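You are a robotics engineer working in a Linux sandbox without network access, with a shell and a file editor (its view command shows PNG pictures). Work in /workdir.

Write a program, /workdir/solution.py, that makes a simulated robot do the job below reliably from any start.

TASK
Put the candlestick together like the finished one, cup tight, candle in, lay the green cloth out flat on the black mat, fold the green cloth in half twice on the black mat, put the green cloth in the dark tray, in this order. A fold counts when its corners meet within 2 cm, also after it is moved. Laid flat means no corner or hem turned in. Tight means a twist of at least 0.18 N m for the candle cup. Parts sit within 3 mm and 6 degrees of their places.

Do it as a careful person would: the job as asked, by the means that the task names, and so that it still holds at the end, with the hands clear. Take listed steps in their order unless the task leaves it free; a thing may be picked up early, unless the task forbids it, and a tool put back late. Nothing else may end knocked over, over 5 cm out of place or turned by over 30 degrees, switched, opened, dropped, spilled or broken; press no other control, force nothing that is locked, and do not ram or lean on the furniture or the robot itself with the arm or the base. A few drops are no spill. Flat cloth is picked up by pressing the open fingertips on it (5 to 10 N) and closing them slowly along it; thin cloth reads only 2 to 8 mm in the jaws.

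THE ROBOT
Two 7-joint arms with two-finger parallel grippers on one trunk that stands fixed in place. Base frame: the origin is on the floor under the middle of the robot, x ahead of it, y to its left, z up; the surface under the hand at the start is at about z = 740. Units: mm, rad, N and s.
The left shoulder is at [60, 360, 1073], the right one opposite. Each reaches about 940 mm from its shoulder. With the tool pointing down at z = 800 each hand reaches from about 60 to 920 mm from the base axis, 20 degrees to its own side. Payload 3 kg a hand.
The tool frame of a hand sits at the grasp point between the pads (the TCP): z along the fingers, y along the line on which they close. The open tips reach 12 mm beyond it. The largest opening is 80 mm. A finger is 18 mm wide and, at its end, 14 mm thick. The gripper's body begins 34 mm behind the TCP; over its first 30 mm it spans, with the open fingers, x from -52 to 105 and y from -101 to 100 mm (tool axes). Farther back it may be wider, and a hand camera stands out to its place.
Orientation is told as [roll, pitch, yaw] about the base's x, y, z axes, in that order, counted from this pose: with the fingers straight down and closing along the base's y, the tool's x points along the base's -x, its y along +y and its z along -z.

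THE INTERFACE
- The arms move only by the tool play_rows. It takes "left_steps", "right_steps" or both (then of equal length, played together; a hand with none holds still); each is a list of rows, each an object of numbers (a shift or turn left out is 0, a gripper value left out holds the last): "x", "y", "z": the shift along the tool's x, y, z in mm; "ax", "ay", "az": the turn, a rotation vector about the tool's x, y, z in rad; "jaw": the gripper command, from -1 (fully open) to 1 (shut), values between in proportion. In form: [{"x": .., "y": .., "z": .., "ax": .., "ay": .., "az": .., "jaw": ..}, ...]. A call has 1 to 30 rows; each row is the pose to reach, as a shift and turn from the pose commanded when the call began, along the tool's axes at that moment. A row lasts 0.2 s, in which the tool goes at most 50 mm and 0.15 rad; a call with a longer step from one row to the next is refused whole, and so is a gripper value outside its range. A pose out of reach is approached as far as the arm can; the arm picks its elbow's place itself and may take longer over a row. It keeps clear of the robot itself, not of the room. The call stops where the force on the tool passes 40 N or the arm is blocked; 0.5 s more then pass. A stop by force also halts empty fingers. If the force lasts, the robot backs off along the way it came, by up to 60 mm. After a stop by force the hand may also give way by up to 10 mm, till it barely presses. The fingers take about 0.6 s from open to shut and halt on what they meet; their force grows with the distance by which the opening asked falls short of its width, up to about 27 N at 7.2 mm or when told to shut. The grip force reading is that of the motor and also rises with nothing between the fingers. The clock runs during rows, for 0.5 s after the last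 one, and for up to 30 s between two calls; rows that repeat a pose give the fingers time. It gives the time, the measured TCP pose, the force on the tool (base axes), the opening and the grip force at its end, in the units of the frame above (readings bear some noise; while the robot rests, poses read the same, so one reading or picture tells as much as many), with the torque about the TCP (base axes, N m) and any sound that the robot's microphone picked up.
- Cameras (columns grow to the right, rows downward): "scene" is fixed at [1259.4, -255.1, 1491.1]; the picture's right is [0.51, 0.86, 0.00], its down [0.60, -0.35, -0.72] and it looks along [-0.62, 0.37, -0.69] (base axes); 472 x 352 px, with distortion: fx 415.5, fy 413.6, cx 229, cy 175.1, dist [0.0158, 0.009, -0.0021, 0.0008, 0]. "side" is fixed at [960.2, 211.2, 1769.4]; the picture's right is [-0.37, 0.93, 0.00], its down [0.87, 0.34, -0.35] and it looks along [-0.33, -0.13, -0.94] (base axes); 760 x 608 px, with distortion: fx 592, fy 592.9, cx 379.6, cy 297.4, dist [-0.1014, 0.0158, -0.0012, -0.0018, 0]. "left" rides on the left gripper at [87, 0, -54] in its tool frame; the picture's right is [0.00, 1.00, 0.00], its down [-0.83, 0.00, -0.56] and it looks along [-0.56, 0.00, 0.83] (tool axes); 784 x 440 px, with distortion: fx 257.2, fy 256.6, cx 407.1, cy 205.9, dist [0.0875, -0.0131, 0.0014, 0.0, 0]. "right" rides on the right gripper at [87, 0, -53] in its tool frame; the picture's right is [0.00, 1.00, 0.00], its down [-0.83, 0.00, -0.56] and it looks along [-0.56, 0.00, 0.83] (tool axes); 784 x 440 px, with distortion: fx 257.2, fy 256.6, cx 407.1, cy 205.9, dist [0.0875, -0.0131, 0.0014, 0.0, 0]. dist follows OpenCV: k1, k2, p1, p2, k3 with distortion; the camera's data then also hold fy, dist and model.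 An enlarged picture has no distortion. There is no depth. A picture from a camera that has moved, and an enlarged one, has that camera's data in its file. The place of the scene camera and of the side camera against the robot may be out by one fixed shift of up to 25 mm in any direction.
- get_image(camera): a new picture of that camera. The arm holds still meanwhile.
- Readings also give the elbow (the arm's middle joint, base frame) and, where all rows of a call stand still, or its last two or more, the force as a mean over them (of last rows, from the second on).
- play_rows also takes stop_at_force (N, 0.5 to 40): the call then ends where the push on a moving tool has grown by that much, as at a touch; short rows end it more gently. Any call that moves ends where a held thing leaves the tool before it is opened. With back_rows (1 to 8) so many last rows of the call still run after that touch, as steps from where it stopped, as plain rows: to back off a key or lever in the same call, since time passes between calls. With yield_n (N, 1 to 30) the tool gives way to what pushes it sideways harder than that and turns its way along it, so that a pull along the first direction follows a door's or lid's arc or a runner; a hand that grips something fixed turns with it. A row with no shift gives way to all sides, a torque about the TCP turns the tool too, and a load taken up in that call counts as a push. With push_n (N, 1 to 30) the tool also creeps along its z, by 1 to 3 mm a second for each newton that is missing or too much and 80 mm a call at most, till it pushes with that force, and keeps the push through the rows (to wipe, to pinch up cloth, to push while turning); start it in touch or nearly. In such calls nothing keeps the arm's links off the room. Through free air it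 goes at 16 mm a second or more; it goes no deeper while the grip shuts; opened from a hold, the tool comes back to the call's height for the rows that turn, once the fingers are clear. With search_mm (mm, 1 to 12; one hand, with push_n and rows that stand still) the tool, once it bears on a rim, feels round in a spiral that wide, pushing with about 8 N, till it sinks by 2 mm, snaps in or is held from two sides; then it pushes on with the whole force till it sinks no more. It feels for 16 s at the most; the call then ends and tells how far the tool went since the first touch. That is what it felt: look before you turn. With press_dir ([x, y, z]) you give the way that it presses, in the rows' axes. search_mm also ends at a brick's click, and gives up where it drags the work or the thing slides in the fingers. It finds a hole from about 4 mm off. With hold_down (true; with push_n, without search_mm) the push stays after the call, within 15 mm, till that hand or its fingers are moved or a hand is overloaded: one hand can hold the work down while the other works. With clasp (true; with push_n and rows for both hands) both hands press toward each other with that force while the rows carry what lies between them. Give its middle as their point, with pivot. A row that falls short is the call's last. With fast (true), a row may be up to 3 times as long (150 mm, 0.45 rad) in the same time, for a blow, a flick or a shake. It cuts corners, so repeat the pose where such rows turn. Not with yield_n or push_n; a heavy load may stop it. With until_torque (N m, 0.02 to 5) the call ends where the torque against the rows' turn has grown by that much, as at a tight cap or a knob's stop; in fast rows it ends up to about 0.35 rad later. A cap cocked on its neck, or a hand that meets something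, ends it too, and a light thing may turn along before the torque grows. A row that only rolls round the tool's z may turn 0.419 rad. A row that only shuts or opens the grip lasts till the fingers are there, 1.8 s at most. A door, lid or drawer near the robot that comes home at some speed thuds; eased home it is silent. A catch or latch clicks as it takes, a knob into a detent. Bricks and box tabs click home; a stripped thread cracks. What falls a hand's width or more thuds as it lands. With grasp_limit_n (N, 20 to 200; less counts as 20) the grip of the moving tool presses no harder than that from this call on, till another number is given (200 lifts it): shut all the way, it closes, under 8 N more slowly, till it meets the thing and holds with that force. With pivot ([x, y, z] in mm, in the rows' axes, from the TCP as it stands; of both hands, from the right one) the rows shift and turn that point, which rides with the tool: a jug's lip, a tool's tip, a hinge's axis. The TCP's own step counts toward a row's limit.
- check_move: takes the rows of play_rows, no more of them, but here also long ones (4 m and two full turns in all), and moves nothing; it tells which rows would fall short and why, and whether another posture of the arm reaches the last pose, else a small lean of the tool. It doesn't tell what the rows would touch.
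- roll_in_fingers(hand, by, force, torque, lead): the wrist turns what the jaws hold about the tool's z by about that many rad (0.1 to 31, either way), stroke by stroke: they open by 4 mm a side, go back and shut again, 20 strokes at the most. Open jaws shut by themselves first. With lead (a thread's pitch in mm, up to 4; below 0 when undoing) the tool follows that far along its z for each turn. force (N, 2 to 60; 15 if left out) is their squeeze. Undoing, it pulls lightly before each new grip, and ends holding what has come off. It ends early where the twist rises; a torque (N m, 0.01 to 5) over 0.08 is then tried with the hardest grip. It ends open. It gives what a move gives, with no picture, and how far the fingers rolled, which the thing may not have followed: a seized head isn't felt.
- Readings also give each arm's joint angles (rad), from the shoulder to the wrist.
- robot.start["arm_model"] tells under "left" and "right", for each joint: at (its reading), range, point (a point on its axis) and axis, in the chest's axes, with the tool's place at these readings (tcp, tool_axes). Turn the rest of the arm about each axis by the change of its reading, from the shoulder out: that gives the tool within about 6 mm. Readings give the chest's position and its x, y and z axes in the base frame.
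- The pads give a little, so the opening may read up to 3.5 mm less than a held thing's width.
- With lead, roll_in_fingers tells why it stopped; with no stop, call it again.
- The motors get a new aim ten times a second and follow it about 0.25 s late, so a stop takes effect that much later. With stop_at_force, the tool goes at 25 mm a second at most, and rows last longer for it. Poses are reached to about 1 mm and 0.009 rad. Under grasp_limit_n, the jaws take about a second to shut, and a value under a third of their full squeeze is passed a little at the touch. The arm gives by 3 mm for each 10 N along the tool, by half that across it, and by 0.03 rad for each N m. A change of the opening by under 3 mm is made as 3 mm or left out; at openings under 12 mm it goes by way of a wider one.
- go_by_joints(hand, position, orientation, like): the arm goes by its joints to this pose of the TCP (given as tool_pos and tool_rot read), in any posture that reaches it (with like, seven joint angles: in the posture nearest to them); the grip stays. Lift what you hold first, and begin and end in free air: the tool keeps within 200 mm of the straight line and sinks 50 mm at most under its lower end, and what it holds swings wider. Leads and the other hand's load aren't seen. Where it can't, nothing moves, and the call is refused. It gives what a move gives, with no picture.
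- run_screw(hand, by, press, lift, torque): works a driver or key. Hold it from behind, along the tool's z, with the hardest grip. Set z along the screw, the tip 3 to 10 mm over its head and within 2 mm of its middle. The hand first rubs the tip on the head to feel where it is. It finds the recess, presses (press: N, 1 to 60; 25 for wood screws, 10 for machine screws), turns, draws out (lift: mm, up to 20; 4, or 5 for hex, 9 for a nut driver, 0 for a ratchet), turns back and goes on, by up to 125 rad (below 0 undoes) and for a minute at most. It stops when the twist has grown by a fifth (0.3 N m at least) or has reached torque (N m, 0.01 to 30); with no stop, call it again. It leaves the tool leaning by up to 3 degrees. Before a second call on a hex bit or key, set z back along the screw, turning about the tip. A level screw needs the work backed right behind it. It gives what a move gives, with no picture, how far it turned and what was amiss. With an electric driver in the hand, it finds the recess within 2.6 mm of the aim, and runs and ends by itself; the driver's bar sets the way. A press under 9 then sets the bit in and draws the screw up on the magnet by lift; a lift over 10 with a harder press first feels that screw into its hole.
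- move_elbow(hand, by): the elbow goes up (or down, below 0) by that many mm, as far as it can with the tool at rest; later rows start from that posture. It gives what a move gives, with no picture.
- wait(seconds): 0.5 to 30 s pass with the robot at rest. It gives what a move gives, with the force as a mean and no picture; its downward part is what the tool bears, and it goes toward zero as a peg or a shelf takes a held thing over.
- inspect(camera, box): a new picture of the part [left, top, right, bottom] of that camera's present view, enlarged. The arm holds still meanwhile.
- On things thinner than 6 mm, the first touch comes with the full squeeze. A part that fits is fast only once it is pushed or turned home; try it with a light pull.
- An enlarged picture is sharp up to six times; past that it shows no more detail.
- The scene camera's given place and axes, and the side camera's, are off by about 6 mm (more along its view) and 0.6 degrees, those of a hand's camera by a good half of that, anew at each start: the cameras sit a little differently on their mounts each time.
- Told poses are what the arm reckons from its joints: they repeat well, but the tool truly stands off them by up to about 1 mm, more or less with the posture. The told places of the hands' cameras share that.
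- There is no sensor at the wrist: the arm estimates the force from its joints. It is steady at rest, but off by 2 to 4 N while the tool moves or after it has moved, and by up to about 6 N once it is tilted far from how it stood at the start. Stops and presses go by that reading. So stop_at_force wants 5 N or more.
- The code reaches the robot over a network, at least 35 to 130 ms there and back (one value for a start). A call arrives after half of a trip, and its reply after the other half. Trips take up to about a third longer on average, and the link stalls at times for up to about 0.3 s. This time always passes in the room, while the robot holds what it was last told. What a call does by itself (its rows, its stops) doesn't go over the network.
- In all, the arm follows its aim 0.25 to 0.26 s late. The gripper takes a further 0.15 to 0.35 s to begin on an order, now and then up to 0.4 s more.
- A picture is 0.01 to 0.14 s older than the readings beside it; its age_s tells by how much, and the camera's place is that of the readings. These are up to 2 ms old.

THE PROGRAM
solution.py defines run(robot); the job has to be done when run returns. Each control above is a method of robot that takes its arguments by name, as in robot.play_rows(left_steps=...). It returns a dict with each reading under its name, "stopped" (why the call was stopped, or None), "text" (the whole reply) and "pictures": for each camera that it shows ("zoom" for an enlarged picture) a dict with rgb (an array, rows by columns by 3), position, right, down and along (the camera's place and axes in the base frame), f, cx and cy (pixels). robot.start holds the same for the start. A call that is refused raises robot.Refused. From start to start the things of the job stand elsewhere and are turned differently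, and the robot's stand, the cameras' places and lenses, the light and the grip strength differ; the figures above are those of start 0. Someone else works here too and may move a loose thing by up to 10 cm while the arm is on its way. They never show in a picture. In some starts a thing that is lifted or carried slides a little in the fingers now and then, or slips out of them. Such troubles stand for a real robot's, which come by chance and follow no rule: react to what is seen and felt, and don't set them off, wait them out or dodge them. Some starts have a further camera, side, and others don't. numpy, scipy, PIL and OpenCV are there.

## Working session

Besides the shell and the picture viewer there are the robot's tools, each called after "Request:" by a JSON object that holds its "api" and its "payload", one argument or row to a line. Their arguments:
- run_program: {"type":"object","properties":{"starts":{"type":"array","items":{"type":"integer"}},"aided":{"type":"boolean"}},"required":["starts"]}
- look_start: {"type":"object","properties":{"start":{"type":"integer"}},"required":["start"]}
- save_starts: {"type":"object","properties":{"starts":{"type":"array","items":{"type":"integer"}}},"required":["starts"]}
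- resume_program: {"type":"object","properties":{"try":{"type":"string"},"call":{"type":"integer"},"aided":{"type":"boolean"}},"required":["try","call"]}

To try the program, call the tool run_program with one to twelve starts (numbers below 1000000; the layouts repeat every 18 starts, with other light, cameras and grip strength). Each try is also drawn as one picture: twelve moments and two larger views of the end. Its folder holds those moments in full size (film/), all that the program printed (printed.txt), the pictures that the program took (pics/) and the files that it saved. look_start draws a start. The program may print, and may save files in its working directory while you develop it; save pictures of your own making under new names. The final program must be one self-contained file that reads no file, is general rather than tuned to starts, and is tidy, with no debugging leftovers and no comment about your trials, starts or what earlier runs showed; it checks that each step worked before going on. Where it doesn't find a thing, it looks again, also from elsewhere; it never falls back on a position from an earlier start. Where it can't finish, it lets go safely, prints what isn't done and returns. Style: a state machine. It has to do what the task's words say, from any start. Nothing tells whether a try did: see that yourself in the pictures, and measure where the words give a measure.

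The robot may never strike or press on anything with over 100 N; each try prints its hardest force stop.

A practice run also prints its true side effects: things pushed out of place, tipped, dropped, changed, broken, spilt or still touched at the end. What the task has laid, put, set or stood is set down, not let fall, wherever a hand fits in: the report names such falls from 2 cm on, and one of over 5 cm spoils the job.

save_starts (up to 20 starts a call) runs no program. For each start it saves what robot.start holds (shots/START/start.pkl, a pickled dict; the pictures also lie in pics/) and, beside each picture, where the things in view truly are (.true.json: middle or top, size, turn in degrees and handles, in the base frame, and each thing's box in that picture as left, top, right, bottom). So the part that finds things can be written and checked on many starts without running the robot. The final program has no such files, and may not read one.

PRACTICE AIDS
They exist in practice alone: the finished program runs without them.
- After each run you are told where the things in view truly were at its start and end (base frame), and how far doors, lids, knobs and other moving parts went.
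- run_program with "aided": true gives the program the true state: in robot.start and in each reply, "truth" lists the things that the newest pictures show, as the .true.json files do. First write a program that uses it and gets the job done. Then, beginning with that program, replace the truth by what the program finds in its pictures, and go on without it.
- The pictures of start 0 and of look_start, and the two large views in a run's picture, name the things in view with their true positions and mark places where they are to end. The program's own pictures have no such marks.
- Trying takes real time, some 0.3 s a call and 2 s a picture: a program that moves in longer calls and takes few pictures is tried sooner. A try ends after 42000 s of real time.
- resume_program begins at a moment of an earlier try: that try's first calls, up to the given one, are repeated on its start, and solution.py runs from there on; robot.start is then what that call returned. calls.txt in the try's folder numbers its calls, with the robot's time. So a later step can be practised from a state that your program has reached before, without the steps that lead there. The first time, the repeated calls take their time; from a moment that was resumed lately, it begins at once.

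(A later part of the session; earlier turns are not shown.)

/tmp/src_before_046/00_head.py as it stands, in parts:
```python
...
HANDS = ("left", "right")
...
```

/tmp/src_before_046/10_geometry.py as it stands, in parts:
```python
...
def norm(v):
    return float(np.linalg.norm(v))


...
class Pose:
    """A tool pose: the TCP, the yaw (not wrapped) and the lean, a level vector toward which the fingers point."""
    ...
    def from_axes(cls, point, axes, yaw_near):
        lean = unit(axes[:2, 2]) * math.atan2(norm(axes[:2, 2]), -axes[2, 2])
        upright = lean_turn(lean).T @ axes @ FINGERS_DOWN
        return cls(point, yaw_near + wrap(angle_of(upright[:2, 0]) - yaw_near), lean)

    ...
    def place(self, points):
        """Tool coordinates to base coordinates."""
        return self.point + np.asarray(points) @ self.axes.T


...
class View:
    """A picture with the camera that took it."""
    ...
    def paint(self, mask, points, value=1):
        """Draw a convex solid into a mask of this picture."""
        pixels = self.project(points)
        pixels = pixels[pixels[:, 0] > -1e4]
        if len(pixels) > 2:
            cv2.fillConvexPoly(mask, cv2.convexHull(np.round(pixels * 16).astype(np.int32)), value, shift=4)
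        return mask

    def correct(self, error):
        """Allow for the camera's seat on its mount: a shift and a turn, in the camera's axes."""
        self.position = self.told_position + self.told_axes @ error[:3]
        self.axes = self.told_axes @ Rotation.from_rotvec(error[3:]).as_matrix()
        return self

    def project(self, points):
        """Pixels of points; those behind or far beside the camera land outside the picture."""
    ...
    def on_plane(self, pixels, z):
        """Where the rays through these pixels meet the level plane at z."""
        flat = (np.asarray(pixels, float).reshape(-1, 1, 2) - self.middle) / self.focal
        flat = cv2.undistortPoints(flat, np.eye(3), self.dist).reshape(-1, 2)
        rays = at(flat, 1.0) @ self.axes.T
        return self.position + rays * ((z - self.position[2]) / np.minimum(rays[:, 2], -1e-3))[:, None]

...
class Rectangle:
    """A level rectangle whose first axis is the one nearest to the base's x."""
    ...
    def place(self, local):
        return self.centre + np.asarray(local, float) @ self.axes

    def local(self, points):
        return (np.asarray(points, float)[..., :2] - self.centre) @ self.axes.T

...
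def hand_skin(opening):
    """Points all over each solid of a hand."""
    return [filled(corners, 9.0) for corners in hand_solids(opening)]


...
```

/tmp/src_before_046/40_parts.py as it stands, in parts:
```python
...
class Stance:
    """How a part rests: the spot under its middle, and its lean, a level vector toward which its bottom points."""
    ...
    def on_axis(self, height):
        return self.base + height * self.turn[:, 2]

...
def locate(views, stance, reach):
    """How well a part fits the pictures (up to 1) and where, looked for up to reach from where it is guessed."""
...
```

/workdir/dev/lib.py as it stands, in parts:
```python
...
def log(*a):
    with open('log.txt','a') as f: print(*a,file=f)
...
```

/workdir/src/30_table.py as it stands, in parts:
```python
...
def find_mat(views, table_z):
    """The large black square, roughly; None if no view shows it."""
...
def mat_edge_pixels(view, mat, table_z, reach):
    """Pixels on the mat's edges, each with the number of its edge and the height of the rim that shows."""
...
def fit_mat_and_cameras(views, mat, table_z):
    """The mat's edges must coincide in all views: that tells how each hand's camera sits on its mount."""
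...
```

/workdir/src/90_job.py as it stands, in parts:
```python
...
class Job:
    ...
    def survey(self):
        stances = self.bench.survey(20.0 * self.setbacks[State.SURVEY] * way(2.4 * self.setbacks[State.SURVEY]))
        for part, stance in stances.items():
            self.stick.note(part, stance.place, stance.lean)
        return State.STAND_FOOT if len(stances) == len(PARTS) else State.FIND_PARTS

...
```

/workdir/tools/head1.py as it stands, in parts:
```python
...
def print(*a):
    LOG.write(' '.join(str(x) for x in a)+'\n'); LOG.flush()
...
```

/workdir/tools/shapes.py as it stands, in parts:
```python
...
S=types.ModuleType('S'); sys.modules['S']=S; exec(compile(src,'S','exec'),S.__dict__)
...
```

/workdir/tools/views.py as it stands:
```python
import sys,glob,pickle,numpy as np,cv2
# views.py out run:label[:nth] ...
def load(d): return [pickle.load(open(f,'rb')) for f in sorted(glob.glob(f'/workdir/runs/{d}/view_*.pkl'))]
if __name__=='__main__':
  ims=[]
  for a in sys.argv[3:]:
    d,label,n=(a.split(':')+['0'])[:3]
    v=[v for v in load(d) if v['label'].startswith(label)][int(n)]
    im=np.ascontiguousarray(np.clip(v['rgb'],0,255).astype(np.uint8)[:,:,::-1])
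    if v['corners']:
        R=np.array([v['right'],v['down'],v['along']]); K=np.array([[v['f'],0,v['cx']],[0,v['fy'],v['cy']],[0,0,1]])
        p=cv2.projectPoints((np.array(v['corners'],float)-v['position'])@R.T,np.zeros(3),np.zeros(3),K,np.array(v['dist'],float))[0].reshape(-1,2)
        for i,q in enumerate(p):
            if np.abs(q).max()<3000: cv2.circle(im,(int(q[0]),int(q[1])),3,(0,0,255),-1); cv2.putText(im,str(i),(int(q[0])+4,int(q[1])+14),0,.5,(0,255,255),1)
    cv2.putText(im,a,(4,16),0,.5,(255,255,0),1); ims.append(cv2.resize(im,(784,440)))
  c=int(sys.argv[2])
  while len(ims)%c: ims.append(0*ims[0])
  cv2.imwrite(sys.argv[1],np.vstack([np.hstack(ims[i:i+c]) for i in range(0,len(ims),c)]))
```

```bash
cd /workdir; cat tools/cam.py tools/shapes.py; cat dev/lib.py dev/stick1.py; ls runs/046_start70/ runs/046_start70/pics | head -60; head -c 2500 runs/046_start70/log.txt
```

```text
import numpy as np, cv2, json
def load(path):
    c=json.load(open(path.replace('.png','.json')))
    c={k:(np.array(v,float) if isinstance(v,list) else v) for k,v in c.items()}
    c['rgb']=cv2.imread(path)[:,:,::-1].copy()
    return c
def project(c,P):
    P=np.asarray(P,float); d=P-c['position']
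    z=d@c['along']; x=d@c['right']/z; y=d@c['down']/z
    if 'dist' in c:
        k1,k2,p1,p2,k3=c['dist']; r2=x*x+y*y; g=1+r2*(k1+r2*(k2+r2*k3))
        x,y=x*g+2*p1*x*y+p2*(r2+2*x*x), y*g+p1*(r2+2*y*y)+2*p2*x*y
    return np.stack([c['cx']+c['f']*x,c['cy']+c.get('fy',c['f'])*y],-1)
def sample(c,P,interp=cv2.INTER_CUBIC):
    uv=project(c,P).astype(np.float32)
    return cv2.remap(c['rgb'],uv[...,0],uv[...,1],interp)
def topview(c,x0,x1,y0,y1,z,res=1.0):
    xs=np.arange(x1,x0,-res); ys=np.arange(y1,y0,-res)
    X,Y=np.meshgrid(xs,ys,indexing='ij')
    return sample(c,np.stack([X,Y,np.full_like(X,z)],-1))
def elevation(c,p,z0,z1,w,res=0.5):
    d=np.array(p[:2])-c['position'][:2]; d/=np.linalg.norm(d); u=np.array([d[1],-d[0]])
    zs=np.arange(z1,z0,-res); us=np.arange(-w,w,res)
    Z,U=np.meshgrid(zs,us,indexing='ij')
    return sample(c,np.stack([p[0]+U*u[0],p[1]+U*u[1],Z],-1))
import sys,glob,json,pickle,numpy as np,cv2,types,importlib.util,subprocess
sys.path.insert(0,'/workdir/tools')
from views import load
src=''.join(open(f).read() for f in sorted(glob.glob('/workdir/src/*.py')))
S=types.ModuleType('S'); sys.modules['S']=S; exec(compile(src,'S','exec'),S.__dict__)
def view(v):
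    w=S.View(dict(v,dist=list(v['dist'])),'x'); w.hidden=v['hidden']; return w
def shape(v,around=None):
    return S.Shape.seen_in(view(v),746.,np.mean(v['corners'],0)[:2] if around is None else around)
import time as _time, sys as _sys, traceback as _tb
STARTS=[[546.9, 179.5, 1081.0], [503.3, 237.9, 984.0], [531.1, 264.3, 994.3], [599.8, 357.1, 1027.2], [628.7, 208.8, 1005.8], [649.5, 241.4, 1083.2], [544.0, 266.3, 1034.1], [646.2, 227.4, 1089.8], [591.4, 168.0, 984.3], [476.9, 203.0, 1015.7], [470.5, 206.8, 1028.1], [578.8, 224.2, 1091.5], [488.5, 215.4, 990.8], [652.1, 199.1, 1008.7], [555.9, 170.2, 1036.3], [479.8, 198.8, 1085.2], [625.7, 274.0, 1054.8], [611.1, 245.1, 990.0]]
def which(robot): return int(np.argmin(np.linalg.norm(np.array(STARTS)-robot.start['left_tool_pos'],axis=1)))
np.set_printoptions(suppress=True,precision=1,linewidth=200)
_T0=_time.time()
def log(*a):
    with open('log.txt','a') as f: print(*a,file=f)
class Spy:
    def __init__(s,robot):
        s.r=robot; s.start=robot.start; s.Refused=robot.Refused; s.n=0; s.truth={}; s.clock=0; s.note(robot.start)
    def note(s,r):
        if r.get('truth'): s.truth={t['name']:t for t in r['truth']}
    def __getattr__(s,name):
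        f=getattr(s.r,name)
        def g(**k):
            s.n+=1; r=f(**k); s.note(r); s.clock=r.get('clock',s.clock)
            opts={a:b for a,b in k.items() if not a.endswith('_steps')}
            line=f'  #{s.n} {name} {opts} t={s.clock} rt={_time.time()-_T0:.0f}'
            for h in HANDS:
                if h+'_steps' in k and h+'_tool_pos' in r: line+=f" |{h[0]} n{len(k[h+'_steps'])} {r[h+'_tool_pos']} {r[h+'_tool_rot']} F{r[h+'_ft_force']} T{r[h+'_torque']} w{r[h+'_width']} g{r[h+'_gripper_force']}"
            extra=[l for l in r['text'].split('\n') if l and not l.startswith(('clock','left_','right_','chest','left joints','right joints'))]
            if name not in('get_image','inspect') and extra: line+=' >> '+' / '.join(extra)[:400]
            log(line); return r
        return g
def resumed(robot):
    spy=Spy(robot)
    if not all(h in robot.start.get('pictures',{}) for h in HANDS):
        pics={h:spy.get_image(camera=h)['pictures'][h] for h in HANDS}
        spy.start=dict(robot.start,pictures=pics)
    return spy
NAMES={'foot':'candlestick foot','ball':'brass ball','stem':'brass stem','collar':'brass collar','drip pan':'drip pan','cup':'candle cup','candle':'red candle'}
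def watch_stick(spy,w):
    global locate,locate_any_way_up
    def wrapfit(inner):
        def spied(views,*a):
            r=inner(views,*a); w.last=r; return r
        return spied
    locate=wrapfit(locate); locate_any_way_up=wrapfit(locate_any_way_up)
    sight=w.sight
    def s2(part,reach,*a):
        g=w.stances[part].place
        try: return sight(part,reach,*a)
        finally:
            f,st=w.last; b=st.place; t=spy.truth.get(NAMES[part.name],{})
            log('SIGHT',spy.n,part.name,len(w.stack),f'z{w.hand.point[2]:.0f} yaw{w.hand.yaw:.2f} fit {f:.2f} at {b[0]:.2f} {b[1]:.2f} moved {b[0]-g[0]:.2f} {b[1]-g[1]:.2f} lean {st.tilt:.2f} {angle_of(st.lean):.2f} truth',t.get('centre'),t.get('tilt'),t.get('yaw'))
    w.sight=s2
    for n in ('pick','set_down','lower','true_up_camera','find','turn_cup','has_caught','drag_free'):
        def g(*a,n=n,f=getattr(w,n),**k):
            log('>',n,getattr(a[0],'name','') if a else ''); r=f(*a,**k)
            log('<',n,f't={spy.clock}',(r.pose.point,round(r.pose.yaw,2),r.pose.lean,r.opening,'room',round(r.room,1),'right',round(norm(r.righting),2),'w',w.width) if n=='pick' else '',
                round(w.bottom(),1) if n=='lower' else '',(r,round(w.screwed,2),round(w.hand.point[2],1)) if n=='turn_cup' else '',
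                ' '.join(f"{p.name}{s.place}"+(f'L{s.tilt:.2f},{angle_of(s.lean):.2f}' if s.tilt else '') for p,s in w.stances.items()) if n=='find' else ''); return r
        setattr(w,n,g)
def begin(spy,b,w):
    for p,st in b.survey().items(): w.note(p,st.place,st.lean)
    log('mat',b.mat,{h:np.r_[e[:3],e[3:]*1000] for h,e in b.arms.camera_error.items()}); log('table',b.table_z,b.tray,'t',spy.clock)
def do(w,steps,most=6):
    fails=0; lost=False
    while steps and fails<most:
        try:
            if lost: w.put_back(); w.find(); lost=False
            steps[0](); steps.pop(0)
        except Setback as e:
            fails+=1; log('SETBACK',e); print('SETBACK',e); lost=True
    return not steps
def all_steps(w): return [w.stand_foot]+[lambda p=p:w.thread(p) for p in (BALL,STEM,COLLAR,PAN)]+[w.set_on_cup,w.tighten_cup,w.put_in_candle]
def side_look(b,w):
    p=w.stances[FOOT].place; b.cruise('right',Pose(at(p+[30,200],1060),-1.45),width=80); b.arms.zoom('right',at(p,740)+rings([(0,60),(260,30)],8)); b.arms.look('right')
runs/046_start70/:
calls.txt
film
film.png
log.txt
pics
printed.txt
solution.py

runs/046_start70/pics:
000_left.json
000_left.png
000_right.json
000_right.png
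000_scene.json
000_scene.png
000_side.json
000_side.png
002_left.json
002_left.png
003_right.json
003_right.png
008_left.json
008_left.png
012_left.json
012_left.png
021_right.json
021_right.png
023_right.json
023_right.png
026_right.json
026_right.png
028_right.json
028_right.png
031_right.json
031_right.png
034_right.json
034_right.png
037_right.json
037_right.png
041_right.json
041_right.png
043_right.json
043_right.png
046_right.json
046_right.png
048_right.json
048_right.png
051_right.json
051_right.png
055_zoom.json
055_zoom.png
058_zoom.json
058_zoom.png
075_zoom.json
075_zoom.png
080_zoom.json
080_zoom.png
082_zoom.json
082_zoom.png
STATE survey t 0 rt 0
  #1 play_rows {} t=1.1 rt=3 |l n2 [605.7, 313.1, 1060.2] [0.0, 0.003, 0.0] F[1.1, 0.5, -1.2] T[0.0, 0.33, -0.31] w79.9 g0.0 |r n2 [450.3, -735.1, 1059.7] [0.006, -0.005, -0.007] F[0.2, -1.6, 2.0] T[0.12, -0.1, -0.01] w79.9 g0.0
  #2 get_image {'camera': 'left'} t=1.1 rt=5
  #3 get_image {'camera': 'right'} t=1.1 rt=8
  #4 play_rows {} t=4.9 rt=16 |r n10 [530.0, -308.4, 1059.9] [0.001, 0.002, -0.01] F[-1.6, -0.5, 2.0] T[0.22, -0.24, -0.05] w79.9 g0.0
  #5 play_rows {} t=7.1 rt=21 |l n8 [605.2, 313.6, 1059.9] [-0.002, -0.001, -2.85] F[-0.3, -0.4, 1.2] T[-0.04, -0.13, -0.11] w79.9 g0.0
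  #6 play_rows {} t=9.1 rt=27 |l n6 [679.9, 122.4, 1056.7] [0.002, 0.398, 3.142] F[0.9, 0.9, 0.2] T[-0.32, 0.09, -0.04] w79.9 g0.1
  #7 get_image {'camera': 'left'} t=9.1 rt=28
  #8 play_rows {} t=11.8 rt=34 |l n9 [668.8, 160.4, 1057.3] [0.128, -0.318, -0.384] F[1.7, -0.5, 0.4] T[-0.13, 0.04, -0.06] w79.9 g0.1
  #9 play_rows {} t=13.7 rt=39 |l n6 [602.8, 383.5, 1059.3] [-0.007, 0.002, 0.0] F[0.7, -0.3, 0.2] T[-0.19, 0.22, 0.02] w79.9 g0.2
  #10 get_image {'camera': 'left'} t=13.7 rt=42
  #11 play_rows {} t=14.8 rt=44 |l n2 [530.0, 393.5, 1060.0] [-0.002, -0.005, 0.0] F[0.9, 1.6, 1.1] T[-0.06, 0.07, -0.12] w79.9 g0.1
  #12 play_rows {} t=18.1 rt=53 |r n9 [614.8, 44.5, 1060.6] [-0.005, 0.0, -1.1] F[0.5, -1.9, 1.0] T[0.12, 0.05, -0.08] w0.0 g26.6
  #13 play_rows {} t=21.0 rt=60 |r n8 [615.4, 45.4, 779.1] [0.0, -0.004, -1.103] F[-2.1, -0.9, 1.4] T[0.03, -0.38, -0.14] w0.0 g26.5
  #14 play_rows {'stop_at_force': 8.0} t=23.9 rt=69 |r n16 [615.2, 45.7, 754.9] [-0.002, -0.004, -1.103] F[-0.6, 0.3, 1.0] T[0.02, -0.14, 0.06] w0.0 g25.9 >> stopped in row 11 (right hand): the force on the tool changed by as much as was asked; the commanded pose now lies on the row's line, as far along as the tool got
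  #15 play_rows {} t=26.1 rt=74 |r n8 [615.0, 43.9, 1059.9] [0.0, 0.0, -1.1] F[0.0, -1.4, 0.2] T[0.18, 0.02, 0.01] w0.0 g26.1
  #16 play_rows {} t=27.6 rt=78 |r n4 [743.7, -67.5, 1060.2] [0.005, 0.009, -1.194] F[0.3, -3.1, 3.1] T[0.2, -0.03, 0.0] w79.6 g0.0
  #17 get_image {'camera': 'right'} t=27.6 rt=80
  #18 play_rows {} t=29.6 rt=85 |r n6 [623.5, -47.8, 1060.5] [-0.001, -0.002, 0.003] F[1.2, -2.3, 1.6] T[0.15, 0.17, -0.04] w79.6 g0.1
  #19 get_image {'camera': 'right'} t=29.6 rt=87
  #20 play_rows {} t=32.3 rt=94 |r n6 [623.7, -276.5, 1058.8] [0.0, -0.003, 0.0] F[-2.9, -1.6, 1.5] T[0.19, -0.45, -0.06] w79.6 g0.0
  #21 get_image {'camera': 'right'} t=32.3 rt=96
  #22 
```

```bash
cd /workdir; cat > tools/survey.py <<'E'
exec(open('/workdir/tools/shapes.py').read())
import re,os,cam
np.set_printoptions(suppress=True,precision=1,linewidth=200)
CAMAX=np.array([[0,1,0],[-.83,0,-.56],[-.56,0,.83]]).T; CAMAX=S.Rotation.from_matrix(CAMAX).as_matrix()
def mk(f):
    c=cam.load(f); name='left' if '_left' in f else 'right'
    v=S.View(c,name); ax=v.told_axes@CAMAX.T; p=v.told_position-ax@np.array([87,0,-54.])
    pose=S.Pose.from_axes(p,ax,0.); v.pose=pose; v.file=f
    if '_zoom' not in f:
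        for pts in S.hand_skin(80)[:3]: v.paint(v.hidden,pose.place(pts))
        m=2*int(v.focal[0]/60)+1; v.hidden=cv2.dilate(v.hidden,np.ones((m,m),np.uint8))
    return v
def files(d): return sorted(f for f in glob.glob(d+'/pics/*.png') if re.search(r'\d+_(left|right|zoom)\.png',f) and not os.path.basename(f).startswith('000'))
def survey_views(d,n=11,first=0): return [mk(f) for f in files(d)[first:first+n]]
def table_z(d):
    m=re.search(r'^table ([\d.]+)',open(d+'/log.txt').read(),re.M); return float(m.group(1)) if m else 740.
E
cat > /tmp/a1.py <<'E'
exec(open('/workdir/tools/survey.py').read())
for k in range(60,72):
    d=f'/workdir/runs/046_start{k}'
    print(k,[os.path.basename(f)[:-4] for f in files(d)[:14]], table_z(d))
print(open('/workdir/runs/046_start70/pics/021_right.json').read())
E
python /tmp/a1.py; ls shots | head -30; ls shots/0 shots/0/pics; ls runs | grep -E "^0(21|45|29)" | head -60; grep -E "^(SIGHT|mat|table|STATE|SETBACK|< true|< find)" runs/046_start70/log.txt | head -30
```

```text
60 ['002_left', '003_right', '008_left', '012_left', '021_right', '023_right', '026_right', '028_right', '031_right', '034_right', '037_right', '041_zoom', '044_zoom', '058_zoom'] 740.0
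61 ['001_left', '002_right', '007_left', '010_left', '020_right', '022_right', '025_right', '027_right', '030_right', '033_right', '036_right', '040_zoom', '043_zoom', '060_zoom'] 740.5
62 ['002_left', '003_right', '008_left', '011_left', '020_right', '023_right', '025_right', '027_right', '030_right', '033_right', '036_right', '037_left', '038_right', '043_left'] 739.8
63 ['002_left', '003_right', '008_left', '012_left', '021_right', '023_right', '026_right', '028_right', '031_right', '034_right', '037_right', '041_zoom', '044_zoom', '058_zoom'] 740.3
64 ['002_left', '003_right', '008_left', '011_left', '020_right', '023_right', '025_right', '028_right', '030_right', '034_right', '037_right', '041_zoom', '044_zoom', '058_zoom'] 741.0
65 ['002_left', '003_right', '008_left', '011_left', '020_right', '023_right', '025_right', '027_right', '030_right', '033_right', '036_right', '040_zoom', '043_zoom', '057_zoom'] 740.1
66 ['002_left', '003_right', '008_left', '012_left', '021_right', '023_right', '026_right', '028_right', '031_right', '034_right', '037_right', '041_zoom', '044_zoom', '058_zoom'] 741.0
67 ['002_left', '003_right', '008_left', '012_left', '021_right', '023_right', '025_right', '028_right', '030_right', '034_right', '036_right', '040_zoom', '043_zoom', '060_zoom'] 740.6
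68 ['002_left', '003_right', '008_left', '012_left', '021_right', '023_right', '025_right', '028_right', '030_right', '034_right', '036_right', '040_zoom', '043_zoom', '048_right'] 740.3
69 ['001_left', '002_right', '007_left', '010_left', '019_right', '022_right', '024_right', '027_right', '029_right', '033_right', '035_right', '039_zoom', '042_zoom', '058_zoom'] 740.6
70 ['002_left', '003_right', '008_left', '012_left', '021_right', '023_right', '026_right', '028_right', '031_right', '034_right', '037_right', '041_right', '043_right', '046_right'] 740.9
71 ['002_left', '003_right', '008_left', '011_left', '021_right', '023_right', '026_right', '028_right', '031_right', '034_right', '037_right', '041_zoom', '044_zoom', '058_zoom'] 740.4
{"position": [711.8, 12.3, 1114.3], "right": [0.93, 0.3677, 0.0059], "down": [0.3025, -0.7738, 0.5565], "along": [0.2092, -0.5157, -0.8308], "f": 257.2, "cx": 407.1, "cy": 205.9, "fy": 256.6, "dist": [0.0875, -0.0131, 0.0014, 0.0, 0], "model": "radial", "age_s": 0.026}
0
1
10
11
12
13
14
15
16
17
2
3
4
5
6
7
8
9
shots/0:
pics
start.pkl

shots/0/pics:
000_left.json
000_left.png
000_left.true.json
000_right.json
000_right.png
000_right.true.json
000_scene.json
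000_scene.png
000_scene.true.json
000_side.json
000_side.png
000_side.true.json
021_start12
021_start13
021_start14
021_start15
021_start16
021_start17
021_start18
021_start19
021_start20
021_start21
021_start22
021_start23
029_start36
029_start37
029_start38
029_start39
029_start40
029_start41
029_start42
029_start43
029_start44
029_start45
029_start46
029_start47
045_start48
045_start49
045_start50
045_start51
045_start52
045_start53
045_start54
045_start55
045_start56
045_start57
045_start58
045_start59
STATE survey t 0 rt 0
mat Rectangle(centre=array([758.1,  90.5]), size=array([357.1, 357.4]), yaw=np.float64(0.003450257845905578)) {'left': array([ 2.7,  3.1,  4.5, -3. ,  5.2,  2.2]), 'right': array([ -4.7,   3.4,   6.1,   4.8,   3.6, -13.8])}
table 740.9 Rectangle(centre=array([751.2, 398.7]), size=array([222.5, 222.5]), yaw=0.0)
STATE find_parts t 45.3 rt 143
< find t=63.3    foot[ 796.3 -158.7] ball[ 655.2 -145. ] stem[ 700.8 -206.2] collar[ 891.2 -150.3] drip pan[ 622.7 -225.7] cup[ 764.2 -284. ] candle[ 845.7 -259.3]
STATE stand_foot t 63.3 rt 203
SIGHT 44 foot 0 z956 yaw3.06 fit 0.88 at 794.78 -158.67 moved -1.56 0.00 lean 0.00 0.00 truth [798.0, -161.0, 810.0] 0 -90.0
SIGHT 47 foot 0 z906 yaw3.06 fit 0.88 at 794.41 -159.26 moved -0.37 -0.59 lean 0.00 0.00 truth [798.0, -161.0, 810.0] 0 -90.0
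SIGHT 61 foot 0 z956 yaw3.05 fit 0.85 at 610.54 -343.15 moved 0.26 1.94 lean 0.00 0.00 truth [613.0, -345.0, 810.0] 0 -90.0
SIGHT 65 foot 0 z956 yaw-0.09 fit 0.83 at 615.60 -344.06 moved 5.06 -0.91 lean 0.00 0.00 truth [613.0, -345.0, 810.0] 0 -90.0
SIGHT 67 foot 0 z956 yaw-0.09 fit 0.85 at 615.73 -343.93 moved 0.13 0.13 lean 0.00 0.00 truth [613.0, -345.0, 810.0] 0 -90.0
< true_up_camera t=101.9    
SETBACK stand_foot not to be seen: cup 
STATE find_parts t 213.3 rt 666
SETBACK find_parts not to be seen: cup 
STATE find_parts t 362.9 rt 1071
SETBACK find_parts not to be seen: collar 
STATE find_parts t 483.2 rt 1426
< find t=584.2    ball[ 651.3 -147.7] stem[ 697.5 -208.8] collar[ 890.  -151.6] drip pan[ 618.6 -229.1] cup[ 760.2 -287.4] candle[ 844.2 -262.1] foot[ 610.5 -346.5]
STATE thread_part t 584.2 rt 1715
SIGHT 260 ball 0 z956 yaw1.60 fit 0.90 at 654.31 -148.19 moved 2.98 -0.52 lean 0.00 0.00 truth [655.0, -146.0, 753.0] 0 -67.0
SIGHT 263 ball 0 z791 yaw1.60 fit 0.83 at 655.87 -147.37 moved 1.56 0.81 lean 0.00 0.00 truth [655.0, -146.0, 753.0] 0 -67.0
SIGHT 271 foot 0 z956 yaw1.60 fit 0.82 at 610.89 -346.76 moved 0.39 -0.26 lean 0.00 0.00 truth [613.0, -345.0, 810.0] 0 -90.0
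SIGHT 274 foot 0 z909 yaw1.60 fit 0.84 at 611.39 -346.43 moved 0.50 0.33 lean 0.00 0.00 truth [613.0, -345.0, 810.0] 0 -90.0
STATE thread_part t 636.8 rt 1858
SIGHT 283 stem 1 z956 yaw1.66 fit 0.92 at 700.09 -208.70 moved 2.59 0.13 lean 0.00 0.00 truth [701.0, -208.0, 765.0] 0 -129.0
SIGHT 286 stem 1 z815 yaw1.66 fit 0.91 at 700.83 -209.00 moved 0.74 -0.30 lean 0.00 0.00 truth [701.0, -208.0, 765.0] 0 -129.0
SETBACK thread_part the stem slipped out of the fingers 
STATE find_parts t 652.6 rt 1900
SETBACK find_parts not to be seen: collar, cup 
```

```bash
cd /workdir; python - <<'E'
import json
for t in json.load(open('shots/16/pics/000_side.true.json'))[:14] if isinstance(json.load(open('shots/16/pics/000_side.true.json')),list) else []: print({k:v for k,v in t.items() if k in('name','centre','size','yaw','top_z')})
E
ls runs/021_start12/pics | head -30; ls runs/045_start48/pics | head -30; head -c 600 shots/16/pics/000_scene.true.json
```

```text
000_left.json
000_left.png
000_right.json
000_right.png
000_scene.json
000_scene.png
000_side.json
000_side.png
002_left.json
002_left.png
003_right.json
003_right.png
008_left.json
008_left.png
012_left.json
012_left.png
021_right.json
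021_right.png
023_right.json
023_right.png
026_right.json
026_right.png
028_right.json
028_right.png
031_right.json
031_right.png
034_right.json
034_right.png
037_right.json
037_right.png
000_left.json
000_left.png
000_right.json
000_right.png
000_scene.json
000_scene.png
000_side.json
000_side.png
006_left.json
006_left.png
008_left.json
008_left.png
012_right.json
012_right.png
014_right.json
014_right.png
017_right.json
017_right.png
021_right.json
021_right.png
034_zoom.json
034_zoom.png
057_zoom.json
057_zoom.png
082_zoom.json
082_zoom.png
085_right.json
085_right.png
109_zoom.json
109_zoom.png
{"time_s": 0.0, "things": [{"name": "candlestick foot", "centre": [798.0, -161.0, 810.0], "size": [92.0, 92.0, 141.0], "yaw": -90.0, "tilt": 0, "foot_top_z": [740.0, 881.0], "box": [168, 245, 212, 302]}, {"name": "brass ball", "centre": [655.0, -146.0, 753.0], "size": [36.0, 34.0, 26.0], "yaw": -67.0, "tilt": 0, "foot_top_z": [740.0, 766.0], "box": [151, 223, 167, 239]}, {"name": "brass stem", "centre": [701.0, -208.0, 765.0], "size": [24.0, 23.0, 50.0], "yaw": -129.0, "tilt": 0, "foot_top_z": [740.0, 790.0], "box": [138, 245, 153, 268]}, {"name": "brass collar", "centre": [894.0, -153.0, 748.
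```

```bash
cd /workdir; cat > /tmp/a2.py <<'E'
exec(open('/workdir/tools/survey.py').read())
from scipy.optimize import least_squares
import copy
NAMES={'foot':'candlestick foot','ball':'brass ball','stem':'brass stem','collar':'brass collar','drip pan':'drip pan','cup':'candle cup','candle':'red candle'}
def truth(k):
    out={}
    for f in glob.glob(f'/workdir/shots/{k%18}/pics/*.true.json'):
        for t in json.load(open(f))['things']: out[t['name']]=t
    return out
data={}
for d in sorted(glob.glob('/workdir/runs/021_start*'))+sorted(glob.glob('/workdir/runs/046_start*')):
    k=int(d.split('start')[1]); views=survey_views(d); tz=table_z(d)
    views=[v for v in views if '_zoom' not in v.file]
    mat=S.find_mat(views[:2],tz) or S.find_mat(views,tz)
    mat,err=S.fit_mat_and_cameras(views,mat,tz)
    marks=[S.mat_edge_pixels(v,mat,tz,3.) for v in views]
    T=truth(k); obs=[]
    for i,v in enumerate(views):
        if v.camera!='right': continue
        for p in S.PARTS:
            t=T.get(NAMES[p.name])
            if not t: continue
            spot=np.array([*t['centre'][:2],tz])
            fit,st=S.locate([v],S.Stance(p,spot),8.)
            if fit>.6: obs.append((i,p.name,fit,v.project(st.on_axis(p.height*.4)),tz+p.height*.4,spot[:2]))
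    for v in views: v.__dict__.pop('hsv',None); v.__dict__.pop('tint',None); v.rgb=v.rgb[:2,:2]; v.hidden=None
    data[k]=dict(views=[v.__dict__ for v in views],tz=tz,mat=(mat.centre,mat.size,mat.yaw),marks=marks,obs=obs,true_mat=T['black mat'] if 'black mat' in T else None)
    print(k,mat.centre,mat.size,len(obs),[len(m) for m in marks],data[k]['true_mat'],flush=True)
    for v in data[k]['views']: v.pop('pose',None)
pickle.dump(data,open('/tmp/calib.pkl','wb'))
E
time python /tmp/a2.py
```

```text
12 [759.9  88.6] [359.3 359.1] 46 [82, 64, 72, 92, 42, 96, 77, 86, 82, 72, 96] {'name': 'black mat', 'top': [760.0, 90.0, 742.0], 'size': [356.0, 356.0], 'yaw': -90.0}
13 [759.3  88.9] [358.5 358.9] 41 [96, 21, 70, 88, 41, 96, 77, 57, 80, 70, 96] {'name': 'black mat', 'top': [760.0, 90.0, 742.0], 'size': [356.0, 356.0], 'yaw': -90.0}
14 [759.9  89.4] [359.4 359.7] 46 [90, 84, 72, 96, 42, 96, 77, 91, 83, 72, 96] {'name': 'black mat', 'top': [760.0, 90.0, 742.0], 'size': [356.0, 356.0], 'yaw': -90.0}
15 [760.4  89.6] [358.4 358.6] 39 [86, 45, 70, 95, 42, 96, 78, 86, 79, 71, 96] {'name': 'black mat', 'top': [760.0, 90.0, 742.0], 'size': [356.0, 356.0], 'yaw': -90.0}
16 [760.4  90.2] [359.1 359.7] 46 [96, 81, 72, 96, 41, 96, 77, 84, 76, 71, 96] {'name': 'black mat', 'top': [760.0, 90.0, 742.0], 'size': [356.0, 356.0], 'yaw': -90.0}
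17 [759.2  88.8] [358.9 359.3] 45 [93, 77, 71, 87, 42, 96, 77, 87, 81, 70, 96] {'name': 'black mat', 'top': [760.0, 90.0, 742.0], 'size': [356.0, 356.0], 'yaw': -90.0}
18 [759.5  88.4] [358.4 358.6] 47 [82, 75, 95, 88, 41, 96, 75, 90, 80, 72, 96] {'name': 'black mat', 'top': [760.0, 90.0, 742.0], 'size': [356.0, 356.0], 'yaw': -90.0}
19 [758.3  89.4] [357.3 357.6] 40 [92, 22, 72, 96, 40, 95, 75, 87, 75, 70, 96] {'name': 'black mat', 'top': [760.0, 90.0, 742.0], 'size': [356.0, 356.0], 'yaw': -90.0}
20 [760.4  89.6] [358.8 358.9] 46 [82, 70, 72, 88, 42, 96, 76, 92, 85, 72, 96] {'name': 'black mat', 'top': [760.0, 90.0, 742.0], 'size': [356.0, 356.0], 'yaw': -90.0}
21 [758.8 189. ] [358.6 358.9] 50 [87, 78, 70, 93, 42, 96, 76, 82, 83, 70, 96] {'name': 'black mat', 'top': [760.0, 190.0, 742.0], 'size': [356.0, 356.0], 'yaw': -90.0}
22 [759.   89.4] [358.5 358.7] 42 [96, 19, 72, 95, 43, 96, 77, 80, 85, 72, 96] {'name': 'black mat', 'top': [760.0, 90.0, 742.0], 'size': [356.0, 356.0], 'yaw': -90.0}
23 [759.3  89. ] [358.4 359.2] 47 [96, 78, 70, 88, 42, 96, 77, 83, 82, 70, 96] {'name': 'black mat', 'top': [760.0, 90.0, 742.0], 'size': [356.0, 356.0], 'yaw': -90.0}
60 [759.1  88.5] [358.1 358.1] 42 [89, 44, 70, 96, 42, 96, 79, 85, 82, 70, 96] {'name': 'black mat', 'top': [760.0, 90.0, 742.0], 'size': [356.0, 356.0], 'yaw': -90.0}
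61 [759.5  90.1] [359.5 359.7] 46 [87, 82, 71, 94, 43, 96, 76, 90, 88, 72, 96] {'name': 'black mat', 'top': [760.0, 90.0, 742.0], 'size': [356.0, 356.0], 'yaw': -90.0}
62 [759.1  89.3] [358.6 359. ] 42 [96, 85, 70, 90, 42, 96, 79, 88, 84, 72, 96] {'name': 'black mat', 'top': [760.0, 90.0, 742.0], 'size': [356.0, 356.0], 'yaw': -90.0}
63 [759.6  89.7] [358.6 358.9] 46 [96, 79, 72, 91, 41, 96, 77, 90, 84, 70, 96] {'name': 'black mat', 'top': [760.0, 90.0, 742.0], 'size': [356.0, 356.0], 'yaw': -90.0}
64 [760.8  89.7] [359.1 359.3] 49 [89, 79, 72, 96, 42, 96, 77, 91, 81, 72, 96] {'name': 'black mat', 'top': [760.0, 90.0, 742.0], 'size': [356.0, 356.0], 'yaw': -90.0}
65 [759.8  89.7] [359.3 359.2] 49 [96, 84, 72, 96, 42, 71, 79, 88, 81, 72, 96] {'name': 'black mat', 'top': [760.0, 90.0, 742.0], 'size': [356.0, 356.0], 'yaw': -90.0}
66 [759.2  89.9] [359.6 359.6] 47 [96, 79, 72, 96, 42, 96, 79, 89, 81, 72, 96] {'name': 'black mat', 'top': [760.0, 90.0, 742.0], 'size': [356.0, 356.0], 'yaw': -90.0}
67 [760.2  89.7] [359.6 359.4] 42 [86, 24, 70, 96, 43, 96, 79, 89, 79, 70, 96] {'name': 'black mat', 'top': [760.0, 90.0, 742.0], 'size': [356.0, 356.0], 'yaw': -90.0}
68 [759.7  89.6] [359.  359.1] 46 [96, 79, 72, 95, 42, 96, 77, 88, 85, 72, 96] {'name': 'black mat', 'top': [760.0, 90.0, 742.0], 'size': [356.0, 356.0], 'yaw': -90.0}
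69 [759.1  89.9] [358.4 358.9] 48 [88, 71, 72, 86, 42, 96, 77, 82, 85, 72, 96] {'name': 'black mat', 'top': [760.0, 90.0, 742.0], 'size': [356.0, 356.0], 'yaw': -90.0}
70 [758.1  90.5] [357.1 357.4] 47 [95, 22, 70, 94, 41, 73, 75, 85, 75, 70, 96] {'name': 'black mat', 'top': [760.0, 90.0, 742.0], 'size': [356.0, 356.0], 'yaw': -90.0}
71 [759.4  89.6] [358.8 359.2] 45 [87, 86, 72, 96, 42, 96, 78, 88, 79, 72, 96] {'name': 'black mat', 'top': [760.0, 90.0, 742.0], 'size': [356.0, 356.0], 'yaw': -90.0}
real	0m41.051s
user	0m55.032s
sys	0m0.872s
```

```bash
cd /workdir; cat > /tmp/a3.py <<'E'
exec(open('/workdir/tools/survey.py').read())
from scipy.optimize import least_squares
data=pickle.load(open('/tmp/calib.pkl','rb'))
def V(dd):
    v=S.View.__new__(S.View); v.__dict__.update(dd); return v
spread=np.array([3.,3,3,.006,.006,.006])
def calib(D,prior=.3,size=None,bias=False,perview=0,fs=.4,sz_sigma=.1,fz=False):
    views=[V(v) for v in D['views']]; c,s,yaw=D['mat']; marks=D['marks']
    geo=[]
    for v,m in zip(views,marks):
        # mm per pixel across each edge
        if not len(m): geo.append(None); continue
        e=m[:,2].astype(int); ax=(e+1)%2; sg=np.array([-1,1,1,-1])[e]
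        P=v.on_plane(m[:,:2],m[:,3]); n=np.zeros((len(e),3)); n[np.arange(len(e)),ax]=1; t=np.zeros((len(e),3)); t[np.arange(len(e)),1-ax]=1
        dn=v.project(P+n)-v.project(P); dt=v.project(P+t)-v.project(P); dt/=np.linalg.norm(dt,axis=1)[:,None]
        geo.append((ax,sg,1/np.abs(dn[:,0]*dt[:,1]-dn[:,1]*dt[:,0])))
    def un(x): return S.Rectangle(x[:2],x[2:4],x[4]/200),{h:x[5+6*k:11+6*k]*spread for k,h in enumerate(S.HANDS)}
    def miss(x):
        r,er=un(x); parts=[prior*x[5:17],0.01*x[17:20]]
        if size: parts.append((x[2:4]-size)/sz_sigma)
        if perview: parts.append(x[20:]*perview)
        for i,(v,m,g) in enumerate(zip(views,marks,geo)):
            if g is None: continue
            v.correct(er[v.camera])
            if perview: v.position=v.position+x[20+3*i:23+3*i]
            loc=r.local(v.on_plane(m[:,:2],m[:,3]+(x[19] if fz else 0))); ax,sg,mm=g
            res=sg*loc[np.arange(len(ax)),ax]-r.size[ax]/2
            if bias: res=res/mm+x[17+S.HANDS.index(v.camera)]
            parts.append(res)
        return np.concatenate(parts)
    x=np.r_[c,s,yaw*200,np.zeros(15+(3*len(views) if perview else 0))]
    x=least_squares(miss,x,loss='soft_l1',f_scale=fs).x
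    r,er=un(x); rest=miss(x)[-500:]
    for v in views: v.correct(er[v.camera])
    errs=np.array([views[i].on_plane(px,z)[0,:2]-tr for i,n,f,px,z,tr in D['obs']])
    return r,er,x[17:20],errs,np.median(abs(rest))
if __name__=='__main__':
  for name,kw in dict(now={},p1=dict(prior=1.),p2=dict(prior=2.),bias=dict(bias=True),bias1=dict(bias=True,prior=1),b360=dict(bias=True,size=360),b360p1=dict(bias=True,size=360,prior=1.),b356=dict(bias=True,size=356,prior=1.)).items():
    out=[];E=[];Z=[]
    for k,D in data.items():
        r,er,b,errs,med=calib(D,**kw); n=np.linalg.norm(errs,axis=1); out.append((np.sqrt((n**2).mean()),np.percentile(n,95),r.size.mean(),med,*b[:2])); Z.append(np.r_[er['right'][:3],er['right'][3:]*1e3,er['left'][:3],er['left'][3:]*1e3])
    out=np.array(out); print(name,'rms',out[:,0].mean().round(2),'worst rms',out[:,0].max().round(2),'p95 worst',out[:,1].max().round(1),'size',out[:,2].mean().round(1),out[:,2].std().round(2),'med',out[:,3].mean().round(3),'bias',out[:,4:].mean(0).round(2).tolist(),out[:,4:].std(0).round(2).tolist()); print('   ',out[:,0].round(1)); print('   mean',np.mean(Z,0),'sd',np.std(Z,0),flush=True)
E
time python /tmp/a3.py
```

```text
now rms 2.17 worst rms 3.75 p95 worst 7.5 size 358.8 0.61 med 0.32 bias [-0.0, -0.0] [0.0, 0.0]
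    [2.  2.7 2.1 2.2 1.9 1.9 1.6 2.5 2.2 2.3 2.9 2.1 1.9 2.3 1.6 1.5 2.6 2.1 1.4 2.5 2.3 2.1 3.7 1.7]
   mean [ 0.7  0.3  0.6 -1.9  1.5 -0.2  1.6 -0.4  0.2 -1.6 -0.8 -1.3] sd [1.9 2.3 3.8 4.4 3.8 4.4 2.2 2.  4.8 3.9 3.7 3.6]
p1 rms 2.17 worst rms 3.75 p95 worst 7.5 size 358.8 0.61 med 0.32 bias [-0.0, 0.0] [0.0, 0.0]
    [2.  2.7 2.1 2.2 1.9 1.9 1.6 2.5 2.2 2.3 2.9 2.1 1.9 2.3 1.6 1.5 2.6 2.1 1.4 2.5 2.3 2.1 3.7 1.7]
   mean [ 0.7  0.3  0.6 -1.9  1.5 -0.2  1.5 -0.3  0.1 -1.6 -0.8 -1.3] sd [1.9 2.3 3.8 4.4 3.8 4.4 2.2 2.  4.8 3.9 3.7 3.5]
p2 rms 2.17 worst rms 3.75 p95 worst 7.5 size 358.8 0.61 med 0.321 bias [0.0, 0.0] [0.0, 0.0]
    [2.  2.7 2.1 2.2 1.9 1.9 1.6 2.5 2.2 2.3 2.9 2.1 1.9 2.3 1.6 1.5 2.6 2.1 1.4 2.5 2.3 2.1 3.8 1.7]
   mean [ 0.7  0.3  0.6 -1.9  1.5 -0.2  1.5 -0.3  0.1 -1.5 -0.8 -1.3] sd [1.9 2.3 3.8 4.4 3.8 4.4 2.2 2.  4.8 3.9 3.6 3.5]
bias rms 2.12 worst rms 3.41 p95 worst 6.9 size 360.4 0.89 med 0.156 bias [0.35, 0.43] [0.56, 0.19]
    [2.  2.6 2.1 2.1 1.8 1.9 1.6 2.4 2.  2.3 2.8 2.2 2.  2.2 1.6 1.5 2.5 2.1 1.4 2.4 2.2 2.  3.4 1.7]
   mean [ 0.7  0.7  0.3 -0.6  1.3 -0.2  1.6 -0.1 -0.2 -0.7 -0.7 -1.1] sd [1.9 2.3 3.8 4.4 3.9 4.5 2.2 2.2 5.1 4.3 3.6 3.6]
bias1 rms 2.12 worst rms 3.42 p95 worst 6.9 size 360.4 0.88 med 0.157 bias [0.36, 0.43] [0.55, 0.19]
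    [2.  2.6 2.1 2.1 1.8 1.9 1.6 2.4 2.  2.2 2.8 2.2 2.  2.2 1.6 1.5 2.5 2.1 1.4 2.4 2.2 2.  3.4 1.7]
   mean [ 0.7  0.7  0.3 -0.6  1.3 -0.2  1.6 -0.  -0.2 -0.7 -0.7 -1. ] sd [1.9 2.3 3.8 4.4 3.8 4.4 2.2 2.1 5.1 4.1 3.6 3.6]
b360 rms 2.12 worst rms 3.44 p95 worst 7.0 size 360.0 0.05 med 0.16 bias [0.2, 0.33] [0.46, 0.13]
    [2.  2.6 2.1 2.1 1.7 1.9 1.6 2.4 2.  2.3 2.9 2.1 2.  2.3 1.6 1.5 2.5 2.1 1.4 2.4 2.2 2.  3.4 1.7]
   mean [ 0.8  0.6  0.4 -0.9  1.3 -0.1  1.6 -0.3 -0.3 -1.3 -0.7 -1.1] sd [1.9 2.2 3.7 4.2 3.9 4.4 2.2 2.1 5.1 4.3 3.6 3.6]
b360p1 rms 2.12 worst rms 3.44 p95 worst 7.0 size 360.0 0.05 med 0.161 bias [0.21, 0.33] [0.46, 0.13]
    [2.  2.6 2.1 2.1 1.7 1.9 1.6 2.4 2.  2.3 2.9 2.1 2.  2.3 1.6 1.5 2.5 2.1 1.4 2.4 2.2 2.  3.4 1.7]
   mean [ 0.8  0.6  0.4 -0.9  1.3 -0.1  1.6 -0.2 -0.3 -1.3 -0.7 -1. ] sd [1.9 2.2 3.7 4.2 3.9 4.4 2.2 2.  5.1 4.2 3.5 3.6]
b356 rms 2.23 worst rms 3.76 p95 worst 7.5 size 356.2 0.19 med 0.217 bias [-1.11, -0.62] [0.47, 0.19]
    [2.1 2.8 2.2 2.2 1.9 1.9 1.6 2.5 2.3 2.3 3.  2.2 2.  2.4 1.5 1.6 2.7 2.2 1.6 2.6 2.3 2.2 3.8 1.8]
   mean [ 0.8 -0.2  1.3 -3.2  1.3  0.   1.9 -1.2 -0.8 -4.4 -0.9 -1.7] sd [1.8 2.2 3.8 4.1 3.9 4.4 2.2 2.  5.2 4.2 3.6 3.6]
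real	0m53.849s
user	1m45.226s
sys	0m0.116s
```

```bash
cd /workdir; cat > /tmp/a4.py <<'E'
src=open('/tmp/a3.py').read().split("if __name__")[0]; exec(src)
for k in (70,19,22,66):
    D=data[k]; r,er,b,errs,med=calib(D,bias=True,size=360)
    print(k,r.centre,b,med,np.r_[er['right'][:3],er['right'][3:]*1e3], D['views'][4]['focal'],D['views'][4]['middle'],D['views'][4]['dist'].tolist())
    for i in range(11):
        sel=[j for j,o in enumerate(D['obs']) if o[0]==i]
        if sel: print('  view',i,D['views'][i]['told_position'],' '.join(f"{D['obs'][j][1][:4]}{errs[j]}" for j in sel))
E
time python /tmp/a4.py
```

```text
70 [758.3  91. ] [1.3 0.5 0. ] 0.29507964418798827 [ -4.2   3.9   5.4   6.    2.2 -14.7] [257.2 256.6] [407.1 205.9] [0.0875, -0.0131, 0.0014, 0.0, 0.0]
  view 1 [ 363.6 -734.9 1114. ] ball[-0.8 -0.1] stem[-1.   0.1] coll[-3.9 -0.8] drip[-1.5 -0.2] cup[-0.7  0.6] cand[3.7 8.5]
  view 4 [ 711.8   12.3 1114.3] foot[-2.3  2.5] ball[-0.8  0.6] stem[-0.9  2.6] coll[-4.1  3. ] drip[-0.5  1.5] cup[-2.   6.8] cand[-1.4  3.5]
  view 5 [ 537.   -48.  1113.8] foot[-2.7  2.8] ball[-0.3  1.7] stem[-0.5  2.1] coll[-6.4  3.4] drip[-0.   1.5] cup[-3.5  5.6] cand[-0.9  3.3]
  view 6 [ 536.9 -276.6 1112.4] foot[-1.4  1.5] ball[-0.8 -0.1] stem[0.3 1.9] coll[-4.4  0.2] drip[0.2 1.2] cup[-2.9  2.1]
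  view 7 [ 650.  -653.3 1112.9] foot[-0.8  3.6] ball[-0.4 -1.6] stem[-0.1  1.2] drip[ 0.7 -0.6] cup[-0.3  1.1]
  view 8 [ 784.2 -228.8 1125.5] foot[-1.4 -0.5] ball[ 0.6 -1.4] stem[-0.5  0.1] coll[-1.8 -0.3] drip[ 1.  -0.7] cup[-0.5  1.3] cand[-0.4  0.6]
  view 9 [ 739.5   63.6 1139.6] foot[-1.   2.7] ball[0.6 2.2] stem[-0.1  4.2] coll[-2.3  2.5] drip[1.2 3.5] cup[-0.3  6.4] cand[-0.1  2.3]
  view 10 [ 733.2 -173.9 1114.1] ball[0.2 2.9] coll[-1.4  3.7]
19 [758.5  89.7] [0.9 0.6 0. ] 0.20615746002236682 [ 2.7  2.2 12.1 -2.5  2.7 -1.3] [257.2 256.6] [407.1 205.9] [0.0875, -0.0131, 0.0014, 0.0, 0.0]
  view 1 [ 362.7 -736.4 1110.5] drip[-1.8 -3.3] cup[-0.5  0.3] cand[3.8 5.8]
  view 4 [ 718.4   19.4 1114.5] foot[-0.2  0.9] ball[0.9 1. ] stem[0.1 1.3] coll[-0.6  0.8] drip[0.7 0.8] cand[-0.   0.1]
  view 5 [ 543.2  -43.  1113.4] foot[-2.2  0.3] ball[-1.2  0.8] stem[-1.6  0.3] coll[-3.9  0.5] drip[-1.6  0.2] cup[-3.6  5.2] cand[-0.3 -0.1]
  view 6 [ 543.6 -272.6 1115. ] foot[-1.3 -0.1] ball[-1.  -0.9] stem[-0.9  0.1] coll[-3.1 -0.9] drip[-0.7 -0.2] cup[-2.6  1.3] cand[0.1 1.2]
  view 7 [ 654.4 -647.4 1115.5] drip[-0.4 -3.8] cup[-2.1 -1.3]
  view 8 [ 789.6 -221.2 1124.2] foot[-1.9 -0.4] ball[ 0.3 -0.4] stem[-1.   0.2] coll[-2.  -0.7] drip[-0.3 -0.3] cup[-1.1  1.1] cand[-1.2  0.6]
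  view 9 [ 745.1   68.1 1138.6] foot[-1.8  0.4] ball[-0.6  0.5] stem[-1.2  0.8] coll[-3.3  0.6] drip[-1.   0.1] cand[-1.5 -0.8]
  view 10 [ 739.9 -169.5 1113.7] ball[-0.6  1.1] coll[-2.3  0.7]
22 [759.2  89.5] [ 0.4  0.4 -0. ] 0.11201581342678768 [-2.1 -3.5 -3.1 -7.9  0.8  1.9] [257.2 256.6] [407.1 205.9] [0.0875, -0.0131, 0.0014, 0.0, 0.0]
  view 1 [ 361.3 -736.9 1114.3] stem[1.8 3.7] cup[5.4 7.7] cand[8.1 9.5]
  view 4 [ 715.8   21.4 1114.1] foot[ 1.2 -0.4] ball[0.7 0.5] stem[ 0.7 -0.2] coll[0.5 0.1] drip[-0.  -0.3] cup[-0.4  1.3] cand[ 1.8 -1.7]
  view 5 [ 540.8  -39.5 1113. ] foot[-0.1 -0.4] ball[-0.7  1.4] stem[-0.1  0.5] coll[-1.6  0.2] drip[-1.4  0.1] cup[-2.5  1.2] cand[ 2.4 -1.1]
  view 6 [ 541.2 -269.3 1113.1] foot[ 0.1 -0.7] ball[-1.  -0.6] stem[-0.  0.] coll[-1.1 -0.8] drip[-1.4 -1.2] cup[-2.5 -0.4] cand[ 1.6 -0. ]
  view 7 [ 652.5 -645.7 1112.1] stem[-0.7 -0.1] cand[1.2 3.5]
  view 8 [ 787.4 -219.2 1124.1] foot[-0.5 -0.7] ball[-0.4 -0.7] stem[-0.2 -0.2] coll[-0.8  0. ] drip[-1.1 -0.9] cup[-0.7  0.7] cand[0.3 0.2]
  view 9 [ 742.9   70.7 1139.2] foot[ 0.1 -0.4] ball[-0.2  0. ] stem[ 0.2 -0.4] coll[-0.7 -0.1] drip[-0.8 -0.4] cup[-1.2  1.8]
  view 10 [ 737.6 -165.4 1113.2] ball[-0.4 -0. ] coll[-1.8 -1.4] drip[-1.6 -0.3]
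66 [759.2  90.1] [0.4 0.  0. ] 0.15657286464082304 [ 1.9 -1.2 -3.  -1.6  6.7  2.1] [257.2 256.6] [407.1 205.9] [0.0875, -0.0131, 0.0014, 0.0, 0.0]
  view 1 [ 559.  -252.9 1114. ] foot[-0.6 -0.6] ball[-0.7  0.3] stem[0.1 0.3] coll[-0.7 -0.3] drip[0.2 0. ] cup[-1.7 -0.1] cand[2.5 0.7]
  view 4 [ 717.8   19.9 1115.2] foot[-0.5 -0.7] ball[-0.2  0.2] stem[-0.2 -0.1] coll[-0.1 -0.1] drip[0.5 0.3] cup[0.4 1.4] cand[ 1.1 -1.5]
  view 5 [ 542.3  -41.6 1114.5] foot[-0.4 -0.9] ball[-0.5  0.9] stem[ 0.1 -0.2] coll[-0.6  0. ] drip[0.3 0.4] cup[-1.1  1.3] cand[ 2.3 -0.9]
  view 6 [ 542.8 -271.  1113.8] foot[-0.7 -0.7] ball[-0.9 -0.1] stem[-0.4  0. ] coll[-1.1 -0.5] drip[-0.  -0.2] cup[-2.  -0.5] cand[3.1 0.8]
  view 7 [ 655.6 -645.7 1114.1] drip[-0.4 -1.5] cand[1.6 4. ]
  view 8 [ 789.2 -222.7 1126. ] foot[-2.  -2.1] ball[-0.8 -0.6] stem[-0.7 -0.6] coll[-1.1 -1.1] drip[-0.5 -0.8] cup[ 0.5 -0.2] cand[ 0.7 -0.5]
  view 9 [ 744.7   69.3 1139.9] foot[-1.  -0.8] ball[-0.8  0.2] stem[-0.3 -0.2] coll[-0.9  0.1] drip[0.1 0.1] cup[0.5 2.1] cand[ 0.6 -1.4]
  view 10 [ 740.  -168.  1113.7] foot[-0.1  1.9] ball[-0.4  0.1] coll[-0.6 -0.5]
real	0m2.090s
user	0m3.529s
sys	0m0.065s
```

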